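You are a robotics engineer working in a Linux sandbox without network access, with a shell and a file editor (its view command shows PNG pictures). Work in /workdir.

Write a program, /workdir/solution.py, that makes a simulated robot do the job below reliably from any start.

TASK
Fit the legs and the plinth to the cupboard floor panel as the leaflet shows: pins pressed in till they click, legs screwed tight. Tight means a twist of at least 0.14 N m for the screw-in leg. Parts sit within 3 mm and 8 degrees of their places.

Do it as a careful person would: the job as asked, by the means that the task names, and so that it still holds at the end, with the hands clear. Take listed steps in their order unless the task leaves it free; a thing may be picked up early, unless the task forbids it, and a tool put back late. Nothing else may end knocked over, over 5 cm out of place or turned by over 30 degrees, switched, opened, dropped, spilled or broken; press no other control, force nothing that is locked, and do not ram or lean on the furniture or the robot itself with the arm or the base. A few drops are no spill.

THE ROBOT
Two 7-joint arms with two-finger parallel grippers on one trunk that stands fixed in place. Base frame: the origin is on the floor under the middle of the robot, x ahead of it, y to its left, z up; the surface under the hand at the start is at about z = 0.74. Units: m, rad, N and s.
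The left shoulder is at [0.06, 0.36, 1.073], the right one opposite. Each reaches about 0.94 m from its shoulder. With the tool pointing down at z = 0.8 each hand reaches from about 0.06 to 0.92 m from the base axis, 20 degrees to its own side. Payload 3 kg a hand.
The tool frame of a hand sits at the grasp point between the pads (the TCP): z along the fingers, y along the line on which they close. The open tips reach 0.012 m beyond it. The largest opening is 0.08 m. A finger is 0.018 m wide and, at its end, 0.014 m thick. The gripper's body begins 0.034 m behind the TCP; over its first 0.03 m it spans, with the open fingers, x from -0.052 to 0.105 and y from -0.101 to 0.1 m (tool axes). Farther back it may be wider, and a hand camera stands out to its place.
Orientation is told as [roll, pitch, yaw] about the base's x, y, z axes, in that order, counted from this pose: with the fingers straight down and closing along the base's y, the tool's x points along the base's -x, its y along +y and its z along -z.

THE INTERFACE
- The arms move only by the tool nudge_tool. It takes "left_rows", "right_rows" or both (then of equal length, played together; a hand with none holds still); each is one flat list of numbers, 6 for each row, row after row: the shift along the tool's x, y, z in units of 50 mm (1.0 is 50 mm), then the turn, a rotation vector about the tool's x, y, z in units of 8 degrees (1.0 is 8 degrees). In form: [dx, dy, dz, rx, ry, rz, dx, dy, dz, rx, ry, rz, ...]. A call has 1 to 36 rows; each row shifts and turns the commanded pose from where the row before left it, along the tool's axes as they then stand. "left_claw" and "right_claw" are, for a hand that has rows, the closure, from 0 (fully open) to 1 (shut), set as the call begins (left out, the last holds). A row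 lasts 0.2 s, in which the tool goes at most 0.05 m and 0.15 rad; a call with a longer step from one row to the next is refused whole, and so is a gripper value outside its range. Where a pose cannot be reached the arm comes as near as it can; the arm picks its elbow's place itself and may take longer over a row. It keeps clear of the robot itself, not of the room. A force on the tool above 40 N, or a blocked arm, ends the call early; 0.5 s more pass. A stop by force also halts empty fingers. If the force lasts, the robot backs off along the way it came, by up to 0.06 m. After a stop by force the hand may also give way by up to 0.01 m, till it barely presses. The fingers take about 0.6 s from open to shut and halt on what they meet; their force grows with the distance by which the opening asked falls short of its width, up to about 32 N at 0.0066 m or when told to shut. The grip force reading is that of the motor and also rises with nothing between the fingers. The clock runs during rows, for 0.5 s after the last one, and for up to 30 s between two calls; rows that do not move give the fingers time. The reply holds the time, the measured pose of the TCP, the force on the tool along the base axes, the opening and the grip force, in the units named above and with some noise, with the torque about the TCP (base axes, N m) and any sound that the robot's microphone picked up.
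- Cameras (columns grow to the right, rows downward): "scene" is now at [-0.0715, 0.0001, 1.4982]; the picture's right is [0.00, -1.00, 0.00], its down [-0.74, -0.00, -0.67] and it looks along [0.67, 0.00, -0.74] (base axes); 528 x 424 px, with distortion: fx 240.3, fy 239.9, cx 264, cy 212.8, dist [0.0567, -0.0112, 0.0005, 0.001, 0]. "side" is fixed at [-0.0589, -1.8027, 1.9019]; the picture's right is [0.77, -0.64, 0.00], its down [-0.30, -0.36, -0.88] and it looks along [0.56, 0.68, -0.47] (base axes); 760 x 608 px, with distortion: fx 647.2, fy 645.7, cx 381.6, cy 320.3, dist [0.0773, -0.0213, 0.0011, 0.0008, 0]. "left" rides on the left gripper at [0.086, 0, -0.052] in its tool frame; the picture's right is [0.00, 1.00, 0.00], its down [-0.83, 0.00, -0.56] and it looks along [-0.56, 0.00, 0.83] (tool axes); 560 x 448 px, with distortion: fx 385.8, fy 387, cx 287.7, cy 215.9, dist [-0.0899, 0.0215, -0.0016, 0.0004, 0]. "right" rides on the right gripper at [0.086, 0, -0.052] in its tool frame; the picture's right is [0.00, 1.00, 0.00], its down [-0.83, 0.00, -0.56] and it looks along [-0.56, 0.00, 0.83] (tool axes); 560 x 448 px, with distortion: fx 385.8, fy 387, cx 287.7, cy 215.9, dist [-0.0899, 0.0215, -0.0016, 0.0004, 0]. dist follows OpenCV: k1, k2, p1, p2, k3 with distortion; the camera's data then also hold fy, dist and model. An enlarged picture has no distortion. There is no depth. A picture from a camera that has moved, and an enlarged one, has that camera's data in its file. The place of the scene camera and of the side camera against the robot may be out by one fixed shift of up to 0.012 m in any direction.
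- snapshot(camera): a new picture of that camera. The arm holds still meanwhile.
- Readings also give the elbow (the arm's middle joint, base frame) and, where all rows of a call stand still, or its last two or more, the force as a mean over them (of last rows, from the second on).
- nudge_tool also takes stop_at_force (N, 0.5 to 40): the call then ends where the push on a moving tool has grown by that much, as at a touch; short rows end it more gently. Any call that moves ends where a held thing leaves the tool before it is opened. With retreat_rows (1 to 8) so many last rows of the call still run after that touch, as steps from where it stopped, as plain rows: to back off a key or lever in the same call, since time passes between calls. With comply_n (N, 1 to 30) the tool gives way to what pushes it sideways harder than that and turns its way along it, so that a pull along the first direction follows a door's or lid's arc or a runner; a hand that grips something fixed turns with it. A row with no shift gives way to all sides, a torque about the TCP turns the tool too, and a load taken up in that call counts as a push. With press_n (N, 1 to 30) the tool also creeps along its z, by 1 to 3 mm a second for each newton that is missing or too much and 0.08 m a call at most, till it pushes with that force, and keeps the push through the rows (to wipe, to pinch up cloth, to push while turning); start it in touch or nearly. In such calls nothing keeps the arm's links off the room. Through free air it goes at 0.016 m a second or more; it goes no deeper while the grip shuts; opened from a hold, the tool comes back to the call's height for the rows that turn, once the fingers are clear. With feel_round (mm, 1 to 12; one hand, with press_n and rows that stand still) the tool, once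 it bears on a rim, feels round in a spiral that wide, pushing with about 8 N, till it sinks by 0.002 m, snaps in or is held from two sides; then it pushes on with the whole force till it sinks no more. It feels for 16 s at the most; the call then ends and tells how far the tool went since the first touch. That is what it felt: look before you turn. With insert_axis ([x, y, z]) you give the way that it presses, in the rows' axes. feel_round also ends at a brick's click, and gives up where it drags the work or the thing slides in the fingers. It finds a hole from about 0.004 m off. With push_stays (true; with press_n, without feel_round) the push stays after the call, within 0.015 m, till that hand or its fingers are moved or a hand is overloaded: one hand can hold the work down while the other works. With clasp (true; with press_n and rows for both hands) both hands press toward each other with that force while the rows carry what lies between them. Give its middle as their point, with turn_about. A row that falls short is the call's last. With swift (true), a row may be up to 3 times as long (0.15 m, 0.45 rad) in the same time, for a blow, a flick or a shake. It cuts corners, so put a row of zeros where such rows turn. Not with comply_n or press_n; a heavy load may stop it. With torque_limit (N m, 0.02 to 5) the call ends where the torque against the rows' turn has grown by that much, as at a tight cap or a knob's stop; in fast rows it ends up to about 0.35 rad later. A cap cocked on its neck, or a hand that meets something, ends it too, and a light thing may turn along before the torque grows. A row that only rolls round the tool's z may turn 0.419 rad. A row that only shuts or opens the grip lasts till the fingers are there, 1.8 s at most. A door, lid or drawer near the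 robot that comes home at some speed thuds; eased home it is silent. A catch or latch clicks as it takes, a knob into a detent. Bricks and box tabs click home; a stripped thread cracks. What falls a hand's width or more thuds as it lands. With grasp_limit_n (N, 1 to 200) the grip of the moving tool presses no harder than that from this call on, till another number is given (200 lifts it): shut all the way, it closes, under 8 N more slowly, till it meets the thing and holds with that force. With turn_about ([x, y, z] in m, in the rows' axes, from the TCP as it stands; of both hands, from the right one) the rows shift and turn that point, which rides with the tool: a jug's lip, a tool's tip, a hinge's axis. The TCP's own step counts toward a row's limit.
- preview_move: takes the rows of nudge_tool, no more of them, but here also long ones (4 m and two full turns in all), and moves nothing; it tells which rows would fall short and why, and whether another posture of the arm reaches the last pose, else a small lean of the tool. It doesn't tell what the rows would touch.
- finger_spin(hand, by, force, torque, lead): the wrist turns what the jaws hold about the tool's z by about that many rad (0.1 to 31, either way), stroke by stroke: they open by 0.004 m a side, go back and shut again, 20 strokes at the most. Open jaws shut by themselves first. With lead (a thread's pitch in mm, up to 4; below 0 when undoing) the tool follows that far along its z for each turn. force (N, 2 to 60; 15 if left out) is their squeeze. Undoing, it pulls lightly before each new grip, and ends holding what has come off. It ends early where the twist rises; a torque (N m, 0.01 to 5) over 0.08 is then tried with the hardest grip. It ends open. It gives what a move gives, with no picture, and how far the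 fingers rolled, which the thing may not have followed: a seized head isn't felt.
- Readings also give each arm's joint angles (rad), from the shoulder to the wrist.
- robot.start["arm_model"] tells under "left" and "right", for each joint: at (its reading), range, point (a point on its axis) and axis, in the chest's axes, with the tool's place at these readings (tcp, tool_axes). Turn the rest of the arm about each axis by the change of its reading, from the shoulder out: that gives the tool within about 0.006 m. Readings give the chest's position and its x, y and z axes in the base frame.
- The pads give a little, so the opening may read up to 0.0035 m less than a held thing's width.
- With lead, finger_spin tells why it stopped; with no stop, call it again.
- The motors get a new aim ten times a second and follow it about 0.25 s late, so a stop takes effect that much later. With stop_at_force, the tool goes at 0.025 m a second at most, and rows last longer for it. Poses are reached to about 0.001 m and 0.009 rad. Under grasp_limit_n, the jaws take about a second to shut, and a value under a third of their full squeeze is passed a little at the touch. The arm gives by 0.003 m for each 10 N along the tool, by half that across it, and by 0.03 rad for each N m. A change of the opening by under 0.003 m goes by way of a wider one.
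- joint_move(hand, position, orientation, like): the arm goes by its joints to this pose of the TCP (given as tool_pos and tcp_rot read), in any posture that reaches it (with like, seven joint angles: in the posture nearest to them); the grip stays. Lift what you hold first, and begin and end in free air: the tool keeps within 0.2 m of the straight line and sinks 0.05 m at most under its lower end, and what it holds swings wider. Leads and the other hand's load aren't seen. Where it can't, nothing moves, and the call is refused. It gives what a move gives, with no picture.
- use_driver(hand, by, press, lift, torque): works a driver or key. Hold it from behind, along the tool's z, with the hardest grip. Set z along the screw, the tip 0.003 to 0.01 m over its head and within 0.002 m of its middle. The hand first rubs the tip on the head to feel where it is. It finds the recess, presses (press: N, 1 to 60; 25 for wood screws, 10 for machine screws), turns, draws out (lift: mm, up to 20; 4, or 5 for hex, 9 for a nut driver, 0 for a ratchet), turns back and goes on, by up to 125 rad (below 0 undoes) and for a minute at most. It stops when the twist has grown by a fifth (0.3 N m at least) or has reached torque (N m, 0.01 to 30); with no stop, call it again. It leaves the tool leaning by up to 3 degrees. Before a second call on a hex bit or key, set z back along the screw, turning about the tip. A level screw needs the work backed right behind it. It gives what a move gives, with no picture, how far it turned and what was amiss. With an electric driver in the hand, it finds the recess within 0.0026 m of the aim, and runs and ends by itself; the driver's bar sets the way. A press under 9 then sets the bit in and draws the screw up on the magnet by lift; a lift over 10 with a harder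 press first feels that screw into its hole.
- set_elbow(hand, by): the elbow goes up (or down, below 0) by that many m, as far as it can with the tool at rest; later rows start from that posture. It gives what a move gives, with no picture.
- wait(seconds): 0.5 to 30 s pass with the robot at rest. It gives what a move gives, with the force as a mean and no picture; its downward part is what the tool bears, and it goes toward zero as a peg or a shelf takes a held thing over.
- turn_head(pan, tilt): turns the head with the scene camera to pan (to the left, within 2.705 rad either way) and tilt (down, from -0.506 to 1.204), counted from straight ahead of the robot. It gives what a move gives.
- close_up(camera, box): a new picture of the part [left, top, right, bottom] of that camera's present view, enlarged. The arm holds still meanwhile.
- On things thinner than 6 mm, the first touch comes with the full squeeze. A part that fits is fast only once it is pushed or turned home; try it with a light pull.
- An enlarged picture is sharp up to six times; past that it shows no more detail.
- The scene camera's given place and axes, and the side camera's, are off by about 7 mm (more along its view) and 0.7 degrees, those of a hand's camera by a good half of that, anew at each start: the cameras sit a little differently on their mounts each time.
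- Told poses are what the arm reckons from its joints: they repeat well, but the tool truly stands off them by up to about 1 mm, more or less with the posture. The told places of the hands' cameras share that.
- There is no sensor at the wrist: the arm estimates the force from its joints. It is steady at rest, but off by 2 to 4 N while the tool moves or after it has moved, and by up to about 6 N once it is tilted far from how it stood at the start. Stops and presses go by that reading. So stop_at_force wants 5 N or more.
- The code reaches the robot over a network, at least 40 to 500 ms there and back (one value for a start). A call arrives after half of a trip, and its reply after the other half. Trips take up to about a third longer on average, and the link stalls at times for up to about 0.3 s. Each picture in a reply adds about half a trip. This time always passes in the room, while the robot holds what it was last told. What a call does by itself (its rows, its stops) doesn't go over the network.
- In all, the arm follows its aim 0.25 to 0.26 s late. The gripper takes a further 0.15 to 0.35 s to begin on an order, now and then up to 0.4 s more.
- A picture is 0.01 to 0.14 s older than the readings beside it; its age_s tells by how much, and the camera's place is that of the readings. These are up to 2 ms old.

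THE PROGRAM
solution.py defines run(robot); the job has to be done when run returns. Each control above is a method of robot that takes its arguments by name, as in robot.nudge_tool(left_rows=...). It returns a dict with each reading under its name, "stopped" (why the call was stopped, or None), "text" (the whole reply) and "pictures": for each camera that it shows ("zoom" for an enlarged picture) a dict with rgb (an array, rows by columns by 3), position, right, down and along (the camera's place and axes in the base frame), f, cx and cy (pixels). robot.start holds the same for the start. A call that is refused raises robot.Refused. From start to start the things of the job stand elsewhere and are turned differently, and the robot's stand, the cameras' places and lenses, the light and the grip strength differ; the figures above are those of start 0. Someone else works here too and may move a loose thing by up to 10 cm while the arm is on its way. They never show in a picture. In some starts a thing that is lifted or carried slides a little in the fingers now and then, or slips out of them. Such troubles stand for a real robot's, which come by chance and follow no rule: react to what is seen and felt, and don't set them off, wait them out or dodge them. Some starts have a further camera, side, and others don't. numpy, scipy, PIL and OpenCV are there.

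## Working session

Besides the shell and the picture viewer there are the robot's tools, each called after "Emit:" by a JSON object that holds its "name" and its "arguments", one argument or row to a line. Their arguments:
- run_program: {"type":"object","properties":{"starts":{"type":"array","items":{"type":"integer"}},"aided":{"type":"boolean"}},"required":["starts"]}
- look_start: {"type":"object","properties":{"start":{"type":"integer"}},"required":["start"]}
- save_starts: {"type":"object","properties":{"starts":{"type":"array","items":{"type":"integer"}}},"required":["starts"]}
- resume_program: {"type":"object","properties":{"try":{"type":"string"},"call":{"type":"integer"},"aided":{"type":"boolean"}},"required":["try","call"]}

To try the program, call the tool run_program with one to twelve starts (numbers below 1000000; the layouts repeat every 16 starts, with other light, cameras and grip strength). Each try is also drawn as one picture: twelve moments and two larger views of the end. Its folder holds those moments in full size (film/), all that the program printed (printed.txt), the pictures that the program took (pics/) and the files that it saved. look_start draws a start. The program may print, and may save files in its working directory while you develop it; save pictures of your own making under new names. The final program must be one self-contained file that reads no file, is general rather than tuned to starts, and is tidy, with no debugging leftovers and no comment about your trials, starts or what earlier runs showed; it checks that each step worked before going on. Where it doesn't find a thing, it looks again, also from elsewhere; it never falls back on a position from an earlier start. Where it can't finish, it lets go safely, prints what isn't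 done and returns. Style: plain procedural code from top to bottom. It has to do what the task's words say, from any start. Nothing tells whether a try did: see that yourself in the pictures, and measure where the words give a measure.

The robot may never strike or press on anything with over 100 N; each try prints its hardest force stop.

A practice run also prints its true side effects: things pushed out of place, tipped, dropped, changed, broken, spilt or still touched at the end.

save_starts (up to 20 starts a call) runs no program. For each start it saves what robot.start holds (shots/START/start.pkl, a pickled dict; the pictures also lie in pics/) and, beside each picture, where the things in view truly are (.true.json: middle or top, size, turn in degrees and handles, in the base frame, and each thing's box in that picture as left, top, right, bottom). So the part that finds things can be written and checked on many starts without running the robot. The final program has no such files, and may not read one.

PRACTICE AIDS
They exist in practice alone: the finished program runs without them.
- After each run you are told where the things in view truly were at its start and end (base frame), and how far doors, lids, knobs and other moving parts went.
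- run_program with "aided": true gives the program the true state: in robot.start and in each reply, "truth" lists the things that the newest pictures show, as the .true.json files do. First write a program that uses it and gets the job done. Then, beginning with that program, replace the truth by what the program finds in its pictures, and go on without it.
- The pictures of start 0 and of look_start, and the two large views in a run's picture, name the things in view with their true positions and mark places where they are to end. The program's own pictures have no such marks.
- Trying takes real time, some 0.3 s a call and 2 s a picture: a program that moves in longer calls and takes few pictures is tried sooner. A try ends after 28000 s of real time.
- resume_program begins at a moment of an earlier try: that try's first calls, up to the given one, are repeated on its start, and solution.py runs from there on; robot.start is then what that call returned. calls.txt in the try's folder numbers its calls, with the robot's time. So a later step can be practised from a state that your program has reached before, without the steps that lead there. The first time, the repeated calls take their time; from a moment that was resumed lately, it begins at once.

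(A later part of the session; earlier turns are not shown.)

```bash
cd /workdir; cat src/d_edge.py src/e_parts.py src/f_view.py
```

```text
# ---------------------------------------------------------------- fitting a shape to the edges in pictures

def to_pixels(view, q):
    """Pixels of points that are given in the camera's frame."""
    return view.f * q[..., :2] / np.maximum(q[..., 2:], 0.01) + view.centre


def project(view, points):
    return to_pixels(view, carry(inverse(view.camera), points))


def in_frame(view, uv, border=2):
    rows, columns = view.rgb.shape[:2]
    return (uv[..., 0] > border) & (uv[..., 0] < columns - 1 - border) & \
           (uv[..., 1] > border) & (uv[..., 1] < rows - 1 - border)


def sample(image, uv):
    uv = uv.astype(np.float32)
    return cv2.remap(image, uv[..., 0], uv[..., 1], cv2.INTER_LINEAR, borderMode=cv2.BORDER_REPLICATE)


def match_edges(shape, T, view, reach, screens):
    """For each edge point that the view should show, the three best steps in colour across the edge."""
    seen_as = inverse(view.camera) @ T
    points, ways = visible_edges(shape, inverse(seen_as)[:3, 3])
    keep = in_frame(view, to_pixels(view, carry(seen_as, points)), 4)
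    for screen, at in list(screens) + [(view.fingers, view.tool)]:
        local = inverse(at)
        keep &= ~hidden_by(screen, carry(local @ T, points), carry(local, view.camera[:3, 3]))
    if keep.sum() < 6:
        return None
    points, ways = points[keep], ways[keep]
    q = carry(seen_as, points)
    uv = to_pixels(view, q)
    along = unit(to_pixels(view, carry(seen_as, points + 0.1 * MM * ways)) - uv)
    normal = np.c_[-along[:, 1], along[:, 0]]
    pixel = float(np.median(q[:, 2])) / view.f
    pitch = max(reach / pixel / 14, 0.7)
    count = max(int(reach / pixel / pitch), 3) + 2
    offsets = np.arange(-count, count + 1) * pitch
    line = uv[:, None] + offsets[None, :, None] * normal[:, None]
    breadth = min(0.6 * MM / pixel, 4.0)
    profile = np.mean([sample(view.tones, line + k * breadth * along[:, None]) for k in (-1, -0.5, 0, 0.5, 1)], axis=0)
    change = np.linalg.norm(profile[:, 2:] - profile[:, :-2], axis=2) + 1e-3
    contrast = change / (profile[:, 1:-1].mean(axis=2) + 25)
    before, here, after = change[:, :-2], change[:, 1:-1], change[:, 2:]
    peaks = np.where((here >= before) & (here > after), contrast[:, 1:-1], 0)
    best = np.argsort(-peaks, axis=1)[:, :3]
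    a, b, c, height = (np.take_along_axis(m, best, axis=1) for m in (before, here, after, peaks))
    where = offsets[2:-2][best] + pitch * np.clip(0.5 * (a - c) / np.minimum(a - 2 * b + c, -1e-9), -0.5, 0.5)
    floor = 2.5 * np.percentile(contrast, 30) + 0.01
    strength = np.clip(height / floor - 0.8, 0, None)
    return Record(view=view, points=points, normal=normal, pixel=pixel, strength=strength / (1 + strength),
                  target=(uv * normal).sum(axis=1)[:, None] + where)


def edge_terms(match, T, width):
    """Weights, misfits (pixels) and their slopes for a step of the thing and for a step of the camera."""
    view = match.view
    seen_as = inverse(view.camera) @ T
    q = carry(seen_as, match.points)
    misfit = (to_pixels(view, q) * match.normal).sum(axis=1)[:, None] - match.target
    scale = max(width / match.pixel, 0.7)
    belief = match.strength * np.exp(-0.5 * (misfit / scale) ** 2)
    total = belief.sum(axis=1)
    weight = total / (total + 0.15) * match.strength.max(axis=1) / (1 + (0.15 * MM / match.pixel) ** 2)
    slope = view.f / q[:, 2:] * np.c_[match.normal, -(match.normal * q[:, :2]).sum(axis=1) / q[:, 2]]
    own = slope @ seen_as[:3, :3]
    return Record(weight=weight, misfit=(belief * misfit).sum(axis=1) / (total + 1e-12), support=belief.max(axis=1),
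                  by_thing=np.c_[own, np.cross(match.points, own)], by_camera=-np.c_[slope, np.cross(q, slope)])


def fit_pose(shape, T, views, reaches=(4, 2.5, 1.5, 1, 0.7), screens=(), sure=None):
    """Move the pose till the shape's edges lie on those in the views. Gives the pose and the share of edges met.

    reaches: how far (mm) each round looks for edges. screens: shapes that may stand in front.
    sure: the spread (m, rad) of the given pose along its six ways, where something is known about it.
    """
    given, matches = T, []
    stiffness = np.zeros(6) if sure is None else 4 / np.asarray(sure) ** 2
    damping = 1 / np.r_[[10 * MM] * 3, [0.3] * 3] ** 2
    for reach in reaches:
        matches = [m for m in (match_edges(shape, T, v, reach * MM, screens) for v in views) if m]
        if not matches:
            return T, 0.0
        for width in (0.6, 0.45, 0.3):
            normal, right = np.diag(stiffness + damping), stiffness * pose_step(inverse(given) @ T)
            for t in (edge_terms(m, T, width * reach * MM) for m in matches):
                normal += t.by_thing.T * t.weight @ t.by_thing
                right += t.by_thing.T * t.weight @ t.misfit
            T = T @ step_pose(-np.linalg.solve(normal, right))
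    support = np.concatenate([edge_terms(m, T, 0.4 * MM).support for m in matches])
    return T, float(np.minimum(support / 0.5, 1).mean())


# ---------------------------------------------------------------- the parts, the bench and the hand
# The bench frame lies on the panel's top, in the middle of its holes: x away from the robot, y to its left.

def orientations(steepest, step, yaws):
    """Rotations that lean the z axis by up to that much in all directions, each with so many turns about it."""
    rings = [(lean, spread(0, 2 * np.pi, step * DEG / max(np.sin(lean), 0.01)))
             for lean in np.arange(0, steepest + 1, step) * DEG]
    return np.array([(turn(2, way) @ turn(1, lean) @ turn(2, yaw - way))[:3, :3] for lean, ways in rings
                     for way in ways for yaw in np.arange(yaws) * 2 * np.pi / yaws])


def make_kind(name, count, solids, cuts, spacing, fittings=(), **facts):
    """A kind of part. core: a ball inside it (x, y, z, radius in mm). turns: how it may lie."""
    kind, body = make_shape(solids + list(fittings), cuts, spacing, spacing), make_shape(solids, cuts, spacing, 10)
    corners = body.edges[ConvexHull(body.edges).vertices].astype(np.float32)
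    vars(kind).update(facts, name=name, count=count, body=body, corners=corners[::len(corners) // 100 + 1])
    return kind


SOCKET = make_kind(
    "socket", 4, [rod(27.8, 0, 4.3), rod(19, 4.3, 32), rod(19, 32, 33, top_radius=18), rod(7, -12, 0),
                  block(20, 46.6, -10.8, 10.8, 0, 4.3), block(17, 25.6, -4.5, 4.5, 1, 15.4)],
    [rod(13.5, 8, 33), rod(4.5, 0, 4.3, 37)], 2.0,
    colour="dark", core=(0, 0, 16, 14), rests=(8, 36), cell=4 * MM, turns=orientations(180, 36, 9), round=False)
PIN = make_kind(
    "pin", 4, [rod(6.95, 0, 11.6), rod(3.8, -16, 0)], [], 1.0,
    colour="orange", core=(0, 0, 5.8, 3), rests=(-10, 28), cell=2.5 * MM, turns=orientations(180, 22.5, 1), round=True)
CLIP = make_kind(
    "clip", 2, [rod(23.7, 0, 13.2), block(-46, -21, -8.9, 8.9, 0, 13.2)],
    [rod(19.65, 0, 13.2), rod(4.25, 0, 13.2, -38), block(15, 30, -5.1, 5.1, 0, 13.2)], 2.0,
    colour="grey", core=(-27, 0, 6.6, 3), rests=(0, 20), cell=3 * MM, turns=orientations(25, 25, 16), round=False)
LEG = make_kind(
    "leg", 4, [rod(27.1, 56, 66.5), rod(15.9, 2, 56), rod(17.3, 0, 2), rod(10.5, -21.5, 0)],
    [rod(19.5, 66, 66.5)], 2.5,
    colour="dark", core=(0, 0, 35, 13), rests=(4, 62), cell=4 * MM, turns=orientations(180, 18, 1), round=True)
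PLINTH = make_kind(
    "plinth", 1, [block(-16, 0, -148, 148, 0, 98)], [], 4.0,
    [s for y in (105, -105) for s in (block(0, 2, y - 12, y + 12, 22, 52), block(0, 17.5, y - 7, y + 7, 22, 33),
                                      rod(3.2, 10.5, 22, 11.7, y))],
    colour="wood", core=(-8, 0, 60, 5), rests=(45, 70), cell=6 * MM, turns=orientations(0, 15, 72), round=False)

SOCKET_HOLES = [(x, y) for x in (61.5, -61.5) for y in (105, -105)]
PIN_HOLES = [(x, y) for x in (24.5, -24.5) for y in (105, -105)]
PANEL = make_shape([block(-136.5, 103.5, -150, 150, -18, 0)],
                   [rod(7.5, -18, 0, *at) for at in SOCKET_HOLES] + [rod(3.9, -18, 0, *at) for at in PIN_HOLES],
                   edge_spacing=6, skin_spacing=20)

# What is fixed round the panel: the three racks, the clamps and the blocks that steady the plinth.
TABLE = -18 * MM
JIG = Record(cuts=[], solids=PANEL.solids + [
    block(-166.5, 38.5, 183, 340, -18, -2), block(-166.5, -6.5, -335, -190, -18, 8),
    block(23.5, 123.5, -290, -190, -18, -2), block(-9.5, 10.5, 141, 162, -18, 4), block(-9.5, 10.5, -162, -141, -18, 4),
    block(225, 420, -420, -151, -18, -12)
] + [block(x, x + 11, y - 12, y + 12, -18, -6) for x in (126, 157) for y in (60, -60)])
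RACK_HOLES = [rod(r, -18, 8, x, y) for r, xs, ys in ((8.3, (-126.5, -18.5), (218, 305)), (13, (-131.5, -41.5), (-218, -305)),
                                                     (4.5, (48.5, 98.5), (-215, -265))) for x in xs for y in ys]
WORK_AREA = block(-212, 290, -440, 372, -18, 125)
CLUTTER = block(-168, 125, -570, -388, -18, 12)


def finger_blocks(opening):
    """Both fingers in the tool's frame."""
    o = opening / 2 / MM
    return [block(-x, x, *sorted((side * (o + inner), side * (o + outer))), z0, z1) for side in (1, -1)
            for x, inner, outer, z0, z1 in ((9, 0, 14, -7, 12), (10, 4, 20, -16, -7), (10.5, 8, 26, -36, -16))]


HAND_BODY = [block(-24, 24, -104, 104, -60, -33), block(-33, 33, -104, 104, -100, -60),
             block(-54, 0, -20, 20, -100, -52), block(58, 107, -21, 21, -85, -33), block(28, 97, -12, 12, -125, -68)]
WRIST = [rod(50, -130, -85), rod(72, -260, -130)]
BODY_CLOUD = np.vstack([make_shape(HAND_BODY, skin_spacing=10).skin, make_shape(WRIST, skin_spacing=17).skin])
FINGER_CLOUD = make_shape(finger_blocks(0)[:3], skin_spacing=4.7).skin


def finger_cloud(opening):
    finger = FINGER_CLOUD + [0, opening / 2, 0]
    return np.vstack([finger, finger * [1, -1, 1]])


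def hand_cloud(opening):
    return np.vstack([finger_cloud(opening), BODY_CLOUD])


def hand_shape(opening):
    return Record(solids=finger_blocks(opening) + HAND_BODY + WRIST, cuts=[])


# ---------------------------------------------------------------- pictures, the panel and the cameras' true places

def make_view(arm, picture):
    view = Record(arm=arm, rgb=picture["rgb"], f=picture["f"], centre=np.array([picture["cx"], picture["cy"]]),
                  tones=cv2.GaussianBlur(picture["rgb"].astype(np.float32), (0, 0), 0.8), told=told_camera(picture),
                  fingers=Record(solids=finger_blocks(arm.opening), cuts=[]))
    place_view(view)
    return view


def place_view(view):
    """Set the poses of the view's camera and hand in the bench frame."""
    told = inverse(view.arm.bench) @ view.told
    view.camera, view.tool = told @ view.arm.mount, told @ inverse(view.arm.lens)


def white_mask(view):
    """The bright colourless surfaces of a picture."""
    least = view.tones.min(axis=2)
    shade = view.tones / np.median(view.tones[least >= np.percentile(least, 80)], axis=0)
    least, most = shade.min(axis=2), shade.max(axis=2)
    pale = cv2.GaussianBlur(np.clip(least - 1.5 * (most - least), 0, None), (0, 0), 1)
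    mask = (pale > 0.5 * np.percentile(pale, 92)).astype(np.float32)
    return cv2.morphologyEx(mask, cv2.MORPH_OPEN, np.ones((7, 7)))


def locate_panel(view, height):
    """The panel's rough pose in a view from above, and how well it fits (1 at best)."""
    cell = 3 * MM
    ticks = np.arange(-110, 111) * cell
    plain = np.stack(np.meshgrid(ticks, ticks, [0.0], indexing="ij"), -1)[:, :, 0]
    corner = np.r_[view.camera[:2, 3], height]
    uv = project(view, plain + corner)
    seen = np.where(in_frame(view, uv), 2 * sample(white_mask(view), uv) - 1, 0).astype(np.float32)
    patch = plain[35:-35, 35:-35]
    best = (0, None)
    for yaw in np.arange(-40, 41, 2) * DEG:
        flat = carry(turn(2, -yaw), patch)[..., :2]
        gap = np.maximum(PANEL.lo[:2] - flat, flat - PANEL.hi[:2]).max(axis=-1)
        pattern = np.where(gap < 0, 1.0, -1.0) * (gap < 18 * MM) * np.where(gap > -18 * MM, 1, 0.2)
        score = cv2.filter2D(seen, -1, pattern / abs(pattern).sum(), borderType=cv2.BORDER_CONSTANT)
        at = np.unravel_index(score.argmax(), score.shape)
        if score[at] > best[0]:
            best = (float(score[at]), pose(plain[at] + corner) @ turn(2, yaw))
    return best[::-1]


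def calibrate(arm, views):
    """Fit the panel's pose and the camera's place on its mount to views of the panel. Gives the share of edges met."""
    outline, face = make_shape(PANEL.solids, edge_spacing=4, skin_spacing=20), Record(**vars(PANEL))
    for shape in (outline, face):
        shape.edges, shape.ways = (a[shape.edges[:, 2] > -0.1 * MM] for a in (shape.edges, shape.ways))
    masks = [Record(**{**vars(v), "tones": cv2.blur(np.dstack([200 * white_mask(v)] * 3), (3, 3))}) for v in views]
    stiffness = np.r_[np.zeros(6), 4 / np.array([4 * MM] * 3 + [0.008] * 3) ** 2]
    for reach in (30, 20, 14, 10, 7, 5, 3, 2, 1.5, 1.5):
        shape, shown = (outline, masks) if reach > 2 else (face, views)
        matches = [m for m in (match_edges(shape, np.eye(4), v, reach * MM, []) for v in shown) if m]
        for width in (0.6, 0.45, 0.3):
            normal, right = np.diag(stiffness + 100.0), stiffness * np.r_[np.zeros(6), pose_step(arm.mount)]
            terms = [edge_terms(m, np.eye(4), width * reach * MM) for m in matches]
            for t in terms:
                slopes = np.c_[t.by_thing, t.by_camera]
                normal += slopes.T * t.weight @ slopes
                right += slopes.T * t.weight @ t.misfit
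            change = -np.linalg.solve(normal, right)
            arm.bench, arm.mount = arm.bench @ step_pose(change[:6]), arm.mount @ step_pose(change[6:])
            for v in views + masks:
                place_view(v)
    spots = np.stack(np.meshgrid(np.linspace(-0.12, 0.09, 15), np.linspace(-0.13, 0.13, 15), 0.0), -1).reshape(1, -1, 3)
    arm.white = np.median(np.vstack([sample(v.tones, project(v, spots))[in_frame(v, project(v, spots))]
                                     for v in views]), axis=0)
    return float(np.minimum(np.concatenate([t.support for t in terms]) / 0.5, 1).mean()) if matches else 0.0
```

```bash
cd /workdir; cat src/g_find.py src/h_room.py src/i_move.py
```

```text
# ---------------------------------------------------------------- finding parts by their colour and outline

WINDOW = 96
COMPASS = np.array([[np.cos(a), np.sin(a)] for a in spread(0, 2 * np.pi, np.pi / 10)], np.float32)


def colour_mask(tones, white, colour):
    value = (tones / white).mean(axis=2)
    r, g, b = (tones / white / (value[..., None] + 0.04)).transpose(2, 0, 1)
    plain = (g - (r + b) / 2 < 0.08) & (r - b < 0.16 + 0.6 * np.maximum(0.5 - value, 0)) | (value < 0.09)
    mask = {"dark": plain & (value < 0.55), "grey": plain & (value < 0.8), "orange": r - g > 0.47,
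            "wood": (r - g > 0.1) & (r - b > 0.25), "green": (g - (r + b) / 2 > 0.08) & (r - g < -0.05)}[colour]
    return cv2.medianBlur(mask.astype(np.uint8), 3)


def signed_gap(mask):
    """Each pixel's distance from the mask's border; below 0 inside."""
    gap = cv2.distanceTransform(1 - mask, cv2.DIST_L2, 3) - cv2.distanceTransform(mask, cv2.DIST_L2, 3)
    return np.clip(gap - 0.5 * np.sign(gap), -200, 200)


def ranges(scene, view, uv):
    """How deep in the view the rays through these pixels first meet one of the shapes."""
    rays = np.c_[(uv.reshape(-1, 2) - view.centre) / view.f, np.ones(uv.size // 2)]
    depth = np.full(len(rays), 9.0)
    for shape, T in scene:
        eye = inverse(T) @ view.camera
        start, ways = eye[None, :3, 3], rays @ eye[:3, :3].T
        cuts = [ray_span(c, start, ways) for c in shape.cuts]
        for s in shape.solids:
            enter, leave = ray_span(s, start, ways)
            through = leave - enter - sum(np.maximum(np.minimum(leave, b) - np.maximum(enter, a), 0) for a, b in cuts)
            depth = np.where((through > 0.2 * MM) & (enter > 0), np.minimum(depth, enter), depth)
    return depth.reshape(uv.shape[:-1])


def centre_of(thing):
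    return carry(thing.pose, thing.kind.middle)


def screens_near(things, place, reach):
    return [(t.kind, t.pose) for t in things if np.linalg.norm(centre_of(t) - place) < t.kind.radius + reach + 0.05]


def windows_on(place, span, colour, views, things, count=6):
    """Cut-outs round a place from the views that show it best, with the colour's border and what is in the way."""
    windows, screens = [], screens_near(things, place, span)
    for view in views:
        q = carry(inverse(view.camera), place)
        if q[2] < 0.02 or not in_frame(view, to_pixels(view, q), -0.5 * span * view.f / q[2]):
            continue
        pitch = 2 * span * view.f / q[2] / WINDOW
        corner = to_pixels(view, q) - pitch * WINDOW / 2
        grid = corner + pitch * np.stack(np.meshgrid(np.arange(WINDOW), np.arange(WINDOW)), -1)
        coarse = grid[1::3, 1::3]
        blind = ~in_frame(view, coarse) | (ranges(screens + [(view.fingers, view.tool)], view, coarse) < 9)
        depth = np.where(ndimage.binary_dilation(blind), 0, ranges([(JIG, np.eye(4))], view, coarse))
        gap = cv2.GaussianBlur(signed_gap(colour_mask(sample(view.tones, grid), view.arm.white, colour)), (0, 0), 0.7)
        maps = np.dstack([gap, *np.gradient(gap)[::-1], np.kron(depth, np.ones((3, 3)))]).astype(np.float32)
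        windows.append(Record(view=view, f=view.f / pitch, centre=(view.centre - corner) / pitch, maps=maps, grid=coarse,
                              worth=(depth[8:-8, 8:-8] > q[2]).mean() / np.sqrt(max(pitch, 1) / pitch)))
    return sorted((w for w in windows if w.worth > 0.03), key=lambda w: -w.worth)[:count]


def outline_terms(kind, poses, windows):
    """For many poses: how far the outermost points lie off the colour's border, which of them show, and the slopes."""
    gaps, shown, slopes = [], [], []
    for w in windows:
        seen_as = (inverse(w.view.camera) @ poses).astype(np.float32)
        q = kind.corners @ seen_as[:, :3, :3].transpose(0, 2, 1) + seen_as[:, None, :3, 3]
        outermost = (COMPASS @ (q[..., :2] / q[..., 2:]).transpose(0, 2, 1)).argmax(axis=2)
        q = np.take_along_axis(q, outermost[..., None], axis=1)
        found = sample(w.maps, to_pixels(w, q))
        normal = unit(found[..., 1:3] + 0.2 * COMPASS)
        slope = w.f / q[..., 2:] * np.dstack([normal, -(normal * q[..., :2]).sum(axis=2) / q[..., 2]])
        own = slope @ seen_as[:, :3, :3]
        gaps.append(found[..., 0])
        shown.append(q[..., 2] < found[..., 3] + 3 * MM)
        slopes.append(np.dstack([own, np.cross(kind.corners[outermost] - kind.middle, own)]))
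    return np.hstack(gaps), np.hstack(shown), np.hstack(slopes)


def outline_match(gaps, shown, width=1.5):
    """The share of the outline that lies on the colour's border; what is hidden counts a little against it."""
    met = (shown * np.exp(-0.5 * (gaps / width) ** 2)).sum(axis=1) - (shown & (gaps > 3 * width)).sum(axis=1)
    return met / (shown.sum(axis=1) + 0.3 * (~shown).sum(axis=1) + 3)


def buried(kind, poses, rock):
    """What it costs poses that they reach into something solid."""
    return 0.3 * np.clip(sunk(rock, poses, kind.skin[::len(kind.skin) // 100]) / (5 * MM) - 0.6, 0, 1)


def fit_outlines(kind, poses, windows, rock):
    """Move many rough poses till their outlines lie on the colour's border; gives the best unlike ones."""
    damping = np.diag(1 / np.r_[[0.12 * kind.radius] * 3, [0.14] * 3] ** 2)
    for width in (10, 8, 7, 6, 5, 4, 4, 3, 3, 2.5, 2, 2, 2, 1.5, 1.5):
        gaps, shown, slopes = outline_terms(kind, poses, windows)
        keep = np.argsort(buried(kind, poses, rock) - outline_match(gaps, shown, width))
        keep = keep[:max(int(len(poses) * (0.75 if width < 7 else 1)), 24)]
        poses, gaps, shown, slopes = poses[keep], gaps[keep], shown[keep], slopes[keep]
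        weight = shown / (1 + (gaps / width) ** 2) ** np.where(gaps > 0, 0.7, 2) / width ** 2
        weighted = slopes.transpose(0, 2, 1) * weight[:, None]
        step = -np.linalg.solve(weighted @ slopes + damping, weighted @ gaps[..., None])[..., 0]
        middles = (poses[:, :3, :3] @ (kind.middle + step[:, :3])[..., None])[..., 0] + poses[:, :3, 3]
        poses[:, :3, :3] = poses[:, :3, :3] @ Rotation.from_rotvec(step[:, 3:]).as_matrix()
        poses[:, :3, 3] = middles - poses[:, :3, :3] @ kind.middle
    match = outline_match(*outline_terms(kind, poses, windows)[:2]) - buried(kind, poses, rock)
    best = []
    for i in np.argsort(-match):
        if match[i] > max(match.max() - 0.12, 0.25) and all(mismatch(kind, poses[i], T)[1] > 20 * DEG for T in best):
            best.append(poses[i])
    return best[:3]


def mismatch(kind, A, B):
    """The distance and the angle between two poses of a part, leaving out a round part's turn about its axis."""
    return np.linalg.norm(A[:3, 3] - B[:3, 3]), angle_between(A[:3, 2], B[:3, 2]) if kind.round else pose_gap(A, B)[1]


def likeness(kind, T, windows):
    """By how much the part's colour fills its outline more than the rim round it, and how much of it is shown."""
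    inside, around, whole = [], [], 0
    for w in windows:
        own, gap, depth = ranges([(kind.body, T)], w.view, w.grid), w.maps[1::3, 1::3, 0], w.maps[1::3, 1::3, 3]
        covered = own < 9
        rim = ndimage.binary_dilation(covered, iterations=2) & ~covered
        inside.append(gap[covered & (own < depth + 2 * MM)] < 1)
        around.append(gap[rim & (depth > 0)] < -1)
        whole += covered.sum()
    inside, around = np.concatenate(inside), np.concatenate(around)
    return inside.sum() / (len(inside) + 1) - 1.5 * around.sum() / (len(around) + 1), len(inside) / (whole + 1)


def lug_darkness(T, views):
    """From -1 to 1: how dark the views are where the plinth's lugs would show."""
    votes = [0.0]
    for view in views:
        lugs = np.array([[10, y, 33] for y in (105, -105)]) * MM
        uv = project(view, carry(T, lugs))
        nearest = ranges([(PLINTH.body, T), (view.fingers, view.tool)], view, uv)
        shown = in_frame(view, uv) & (nearest > carry(inverse(view.camera) @ T, lugs)[:, 2])
        votes += list(2.0 * colour_mask(sample(view.tones, np.tile(uv, (3, 1, 1)).repeat(3, axis=1)),
                                        view.arm.white, "dark")[1, 1::3][shown] - 1)
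    return np.mean(votes)


def sighting(kind, T, windows, things, rock):
    """A part as the windows show it near that pose: fitted to the edges, with a grade (1 at best)."""
    screens = screens_near(things, carry(T, kind.middle), kind.radius) + [(JIG, np.eye(4))]
    T, edges = fit_pose(kind, T, [w.view for w in windows], (2.5, 1.5, 1, 0.7), screens)
    outline = float(outline_match(*outline_terms(kind, T[None], windows)[:2])[0])
    alike, shown = likeness(kind, T, windows)
    grade = 0.3 * outline + 0.3 * edges + 0.4 * alike * min(shown / 0.2, 1) - buried(kind, T[None], rock)[0]
    grade += 0.03 * (T[2, 2] > 0.995) + (0.1 * lug_darkness(T, [w.view for w in windows]) if kind is PLINTH else 0)
    return Record(kind=kind, pose=T, grade=grade, goal=None, outline=outline, edges=edges, alike=alike, shown=shown)


def best_sighting(kind, cores, views, things, rock, hints=()):
    """The best of all poses that have the part's core at one of these places, and of the hinted ones."""
    pick, core, best = np.random.default_rng(0), np.array(kind.core[:3]) * MM, []
    for _ in range(3):
        middle = np.mean(cores, axis=0)
        windows = windows_on(middle, max(1.6 * kind.radius, 40 * MM), kind.colour, views, things)
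        if not windows:
            break
        if kind is PLINTH and len(cores) > 2:
            along = np.linalg.svd(cores[:, :2] - middle[:2], full_matrices=False)[2][0]
            hints = [pose(middle) @ turn(2, np.arctan2(along[0], -along[1])) @ pose(-core)]
        starts = [[pose(pick.choice(cores) - R @ core, R) for R in kind.turns], hints,
                  [pose(middle - R @ core, R) for R in kind.turns if R[2, 2] > 0.99]]
        poses = [T for some in starts if len(some) for T in fit_outlines(kind, np.array(some), windows, rock)]
        poses += [shifted(upright(T), carry(T, core) - carry(upright(T), core)) for T in poses if 0.5 < T[2, 2] < 0.998]
        if kind is PLINTH:
            poses += [T @ pose([-16 * MM, 0, 0]) @ turn(2, np.pi) for T in poses]
        poses = [T for k, T in enumerate(poses)
                 if not any(np.all(np.less(mismatch(kind, T, S), (1 * MM, 0.04))) for S in poses[:k])] + list(hints)
        before = best
        best = sorted((sighting(kind, T, windows, things, rock) for T in poses), key=lambda t: -t.grade)[:1]
        if not best or not 0.3 < best[0].grade < (1 if kind is PLINTH else 0.75) or (before and best[0].grade < before[0].grade + 0.02):
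            break
        cores, hints = [carry(best[0].pose, core)], [best[0].pose]
    return best


def core_places(kinds, views, things, floor, area):
    """Places in the area where all views allow a ball of the kinds' colour as big as a core; the likeliest first."""
    cell, colour, ball = kinds[0].cell, kinds[0].colour, kinds[0].core[3] * MM
    ticks = [np.arange(a, b, cell, dtype=np.float32) for a, b in zip(area.lo, area.hi)]
    points = np.stack(np.meshgrid(*ticks, indexing="ij"), -1).reshape(-1, 3)
    above = points[:, 2] - floor.take(cells(points))
    alive = np.flatnonzero((above > kinds[0].rests[0] * MM) & (above < kinds[0].rests[1] * MM))
    doubt, votes = np.full(len(points), 9.0), np.full(len(points), 0.3)
    doubt[alive] = 0.25
    for view in views:
        mask = colour_mask(view.tones, view.arm.white, colour)
        gap = signed_gap(cv2.morphologyEx(mask, cv2.MORPH_CLOSE, np.ones((5, 5))))
        coarse = np.stack(np.meshgrid(*[np.arange(2, n + 4, 4) for n in gap.shape[::-1]]), -1)
        solid = np.minimum(ndimage.minimum_filter(ranges([(view.fingers, view.tool)], view, coarse), 5),
                           ranges([(JIG, np.eye(4))] + [(t.kind, t.pose) for t in things], view, coarse))
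        q = carry(inverse(view.camera).astype(np.float32), points[alive])
        uv = to_pixels(view, q)
        inside = in_frame(view, uv)
        (u, v), depth = (uv[inside] + 0.5).astype(int).T, q[inside, 2]
        clear = depth < solid[v // 4, u // 4]
        shown = alive[inside][clear]
        doubt[shown] += np.clip((gap[v, u] * depth / view.f + ball) / (1.5 * cell), 0, 1)[clear]
        votes[shown] += 1
        alive = alive[doubt[alive] < 3]
    doubt = np.where(doubt < 3, doubt / votes, 1).reshape([len(t) for t in ticks])
    crowded = ndimage.uniform_filter((doubt < 0.3) * 1.0, int(3 * kinds[0].radius / cell))
    rank = (ndimage.uniform_filter(doubt, 3) + 3 * crowded).ravel()
    chosen = np.flatnonzero(doubt < 0.3)
    return points[chosen[np.argsort(rank[chosen])]].astype(float)


def find_parts(world, kinds, views, area=WORK_AREA):
    """Parts of these kinds (all of one colour) that the views show in the area and that are not known yet."""
    things, found = world.things, []
    wanted = {k.name: k.count - sum(t.kind is k for t in things) for k in kinds}
    floor = np.minimum(heights_with(world, things), np.where(world.ground > 10 * MM, -1, 35 * MM))
    places = core_places(kinds, views, things, floor, area)
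    for t in things:
        places = places[shape_gap(t.kind.body, carry(inverse(t.pose), places)) > 2 * MM]
    support, rock = widened(floor, 12 * MM), bedrock(things)
    for _ in range(30):
        if not len(places) or all(sum(t.kind is k and t.grade > 0.6 for t in found) >= wanted[k.name] for k in kinds):
            break
        spent = np.linalg.norm(places - places[0], axis=1) < 0.6 * kinds[0].radius
        cores = places[spent]
        for _ in range(4 if kinds[0] is PLINTH else 0):
            cores = places[np.linalg.norm(places - cores.mean(axis=0), axis=1) < PLINTH.radius]
        seen = [t for k in kinds for t in best_sighting(k, cores, views, things + found, rock)]
        best = max((t for t in seen if sunk(support, t.pose[None], t.kind.corners)[0] > -8 * MM),
                   key=lambda t: t.grade, default=None)
        if best and best.grade > (0.6 if best.kind is PLINTH else 0.45):
            found.append(best)
            spent |= shape_gap(best.kind, carry(inverse(best.pose), places)) < 12 * MM
        places = places[~spent]
    found.sort(key=lambda t: -t.grade)
    return found


# ---------------------------------------------------------------- height maps of the bench

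CELL = 1.5 * MM
MAP_CORNER = np.array([-330, -570]) * MM
MAP_POINTS = MAP_CORNER + CELL * np.stack(np.meshgrid(np.arange(580), np.arange(760), indexing="ij"), -1)


def cells(points):
    i = np.clip((points[..., :2] - MAP_CORNER) / CELL + 0.5, 0, np.array(MAP_POINTS.shape[:2]) - 1).astype(np.int32)
    return i[..., 0] * MAP_POINTS.shape[1] + i[..., 1]


def widened(heights, by):
    side = 2 * int(round(by / CELL)) + 1
    return cv2.dilate(heights, cv2.getStructuringElement(cv2.MORPH_ELLIPSE if side > 3 else cv2.MORPH_RECT, (side,) * 2))


def footprint(s):
    return solid_gap(s, np.dstack([MAP_POINTS, np.full(MAP_POINTS.shape[:2], (s.lo[2] + s.hi[2]) / 2)])) < 0


JIG_HEIGHTS = np.max([np.where(footprint(s), s.hi[2], TABLE) for s in JIG.solids], axis=0).astype(np.float32)
HOLLOW = np.any([footprint(s) for s in PANEL.cuts + RACK_HOLES], axis=0)


def fixed_heights(far_edge):
    """The table, the jig, the clutter and, past the work area, the stands that lean back from it."""
    x, y = MAP_POINTS[..., 0], MAP_POINTS[..., 1]
    beyond = np.maximum(np.maximum(x - far_edge, -0.5 - y), np.minimum(y - 0.41, x - 0.04))
    stands = TABLE + np.clip(beyond / np.tan(25 * DEG), 0, 0.27)
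    return np.max([JIG_HEIGHTS, stands, np.where(footprint(CLUTTER), CLUTTER.hi[2], TABLE)], axis=0).astype(np.float32)


def bedrock(things):
    """The heights under which no part can lie: the jig with its holes, and the plinth."""
    solid = Record(ground=np.where(HOLLOW, np.float32(TABLE), JIG_HEIGHTS))
    return -widened(-heights_with(solid, [t for t in things if t.kind is PLINTH]), 3 * CELL)


def table_edge(views):
    """For each column of the map, where the bare table ends at the foot of the leaflet."""
    plane = np.dstack([MAP_POINTS, np.full(MAP_POINTS.shape[:2], TABLE)])
    green = sum(in_frame(v, uv) * sample(colour_mask(v.tones, v.arm.white, "green"), uv)
                for v, uv in ((v, project(v, plane)) for v in views))
    bare = ndimage.binary_opening(green > 0, iterations=3)
    return np.maximum(ndimage.median_filter((bare * MAP_POINTS[..., 0]).max(axis=0), 61), 0.255)


def heights_with(world, things):
    """The height map with these things on it."""
    heights = world.ground.copy()
    for t in things:
        points = carry(t.pose, t.kind.skin)
        np.maximum.at(heights.reshape(-1), cells(points), points[:, 2])
    return -widened(-widened(heights, 2 * CELL), 2 * CELL)


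def sunk(heights, poses, cloud):
    """For each pose of a point cloud: how deep it reaches into the map (below 0: it is clear by that much)."""
    points = (cloud @ poses[:, :3, :3].transpose(0, 2, 1) + poses[:, None, :3, 3]).astype(np.float32)
    return (heights.take(cells(points)) - points[..., 2]).max(axis=1)


# ---------------------------------------------------------------- moving about and looking (bench frame)

class Setback(Exception):
    """A step didn't work out; the things concerned have to be looked at again."""


def tool_of(arm):
    return inverse(arm.bench) @ arm.tool


def aim_of(arm):
    return inverse(arm.bench) @ arm.aim


def move(arm, stops, step=0.045, opening=None, **options):
    claw = None if opening is None else 1 - opening / 0.08
    return follow(arm, reach_path(arm, [arm.bench @ T for T in stops], step), claw, **options)


def stay(arm, rows=1, opening=None, **options):
    return follow(arm, [arm.aim] * rows, None if opening is None else 1 - opening / 0.08, **options)


def ease_of(arm, tools):
    return solve_joints(arm, arm.bench @ tools)[1]


def travel(world, arm, target, opening=None):
    """Take the hand, with what it holds, up, across and down to a pose; no higher than the things in between ask."""
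    for other in world.arms:
        if other is not arm and not other.resting and not other.held:
            rest(world, other)
    arm.resting = False
    heights = widened(heights_with(world, [t for t in world.things if t is not arm.held]), 12 * MM)
    cloud = hand_cloud(max(arm.opening, opening or 0))
    if arm.held:
        cloud = np.vstack([cloud, carry(arm.grip, arm.held.kind.skin[::5])])
    for _ in range(3):
        here = aim_of(arm)
        for level in min(here[2, 3], target[2, 3]) + np.arange(0, 0.3, 0.025):
            stops = [shifted(T, UP * max(level - T[2, 3], 0)) for T in (here, target)]
            across = reach_path(Record(**{**vars(arm), "aim": arm.bench @ stops[0]}), [arm.bench @ stops[1]], 0.02)
            if sunk(heights, inverse(arm.bench) @ np.array([arm.bench @ stops[0]] + across), cloud).max() < -12 * MM:
                break
        reply = move(arm, stops + [target], opening=opening)
        if reply["stopped"]:
            raise Setback("the %s hand was stopped on its way: %s" % (arm.hand, reply["stopped"]))
        arm.aim = arm.tool
        distance, angle = pose_gap(tool_of(arm), target)
        if distance < 4 * MM and angle < 0.04:
            return
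    raise Setback("the %s hand doesn't reach its aim" % arm.hand)


def rest(world, arm):
    """Put the hand away, high at its own side."""
    side = 0.42 if arm.hand == "left" else -0.42
    target = inverse(arm.bench) @ pose([0.35, side, 1.05]) @ DOWNWARD
    here = aim_of(arm)
    move(arm, [shifted(here, UP * max(0.2 - here[2, 3], 0)), target])
    arm.aim, arm.resting = arm.tool, True


def picture(arm, place=None, size=None):
    """A picture from the hand's camera without distortion: the whole view, or a part of that size round a place."""
    rows, columns = arm.picture["rgb"].shape[:2]
    box = np.array([0, 0, columns, rows], float)
    if place is not None:
        q = carry(inverse(tool_of(arm) @ arm.lens @ arm.mount), place)
        half = box[2:] / 2 * np.clip(arm.picture["f"] * size / max(q[2], 0.03) / rows, 1 / 6, 1)
        middle = arm.picture["f"] * q[:2] / max(q[2], 0.03) + [arm.picture["cx"], arm.picture["cy"]]
        middle = np.clip(middle, half, box[2:] - half)
        box = np.r_[middle - half, middle + half]
    return make_view(arm, arm.robot.close_up(camera=arm.hand, box=[float(b) for b in box])["pictures"]["zoom"])


def look(world, arms, place, distance, yaw, lean):
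    """A whole view of a place, from as near to that side (yaw) and that lean from the vertical as an arm can."""
    ways = [(abs(dy) + 2 * abs(dl), turn(2, yaw + dy) @ turn(1, 34 * DEG - lean - dl) @ DOWNWARD)
            for dy in np.arange(-12, 12) * 15 * DEG for dl in np.arange(-1, 4) * 9 * DEG]
    heights, choices = widened(heights_with(world, world.things), 20 * MM), []
    for arm in arms:
        tools = np.array([shifted(T, place - (T @ arm.lens)[:3, 3] - distance * (T @ arm.lens)[:3, 2]) for _, T in ways])
        good = (ease_of(arm, tools) > 0.12) & (sunk(heights, tools, hand_cloud(0.08)) < -20 * MM)
        choices += [(ways[i][0] + 0.5 * arm.resting, arm, tools[i]) for i in np.flatnonzero(good)]
    if not choices:
        return []
    _, arm, tool = min(choices, key=lambda c: c[0])
    travel(world, arm, tool, opening=0.08)
    return [picture(arm)]
```

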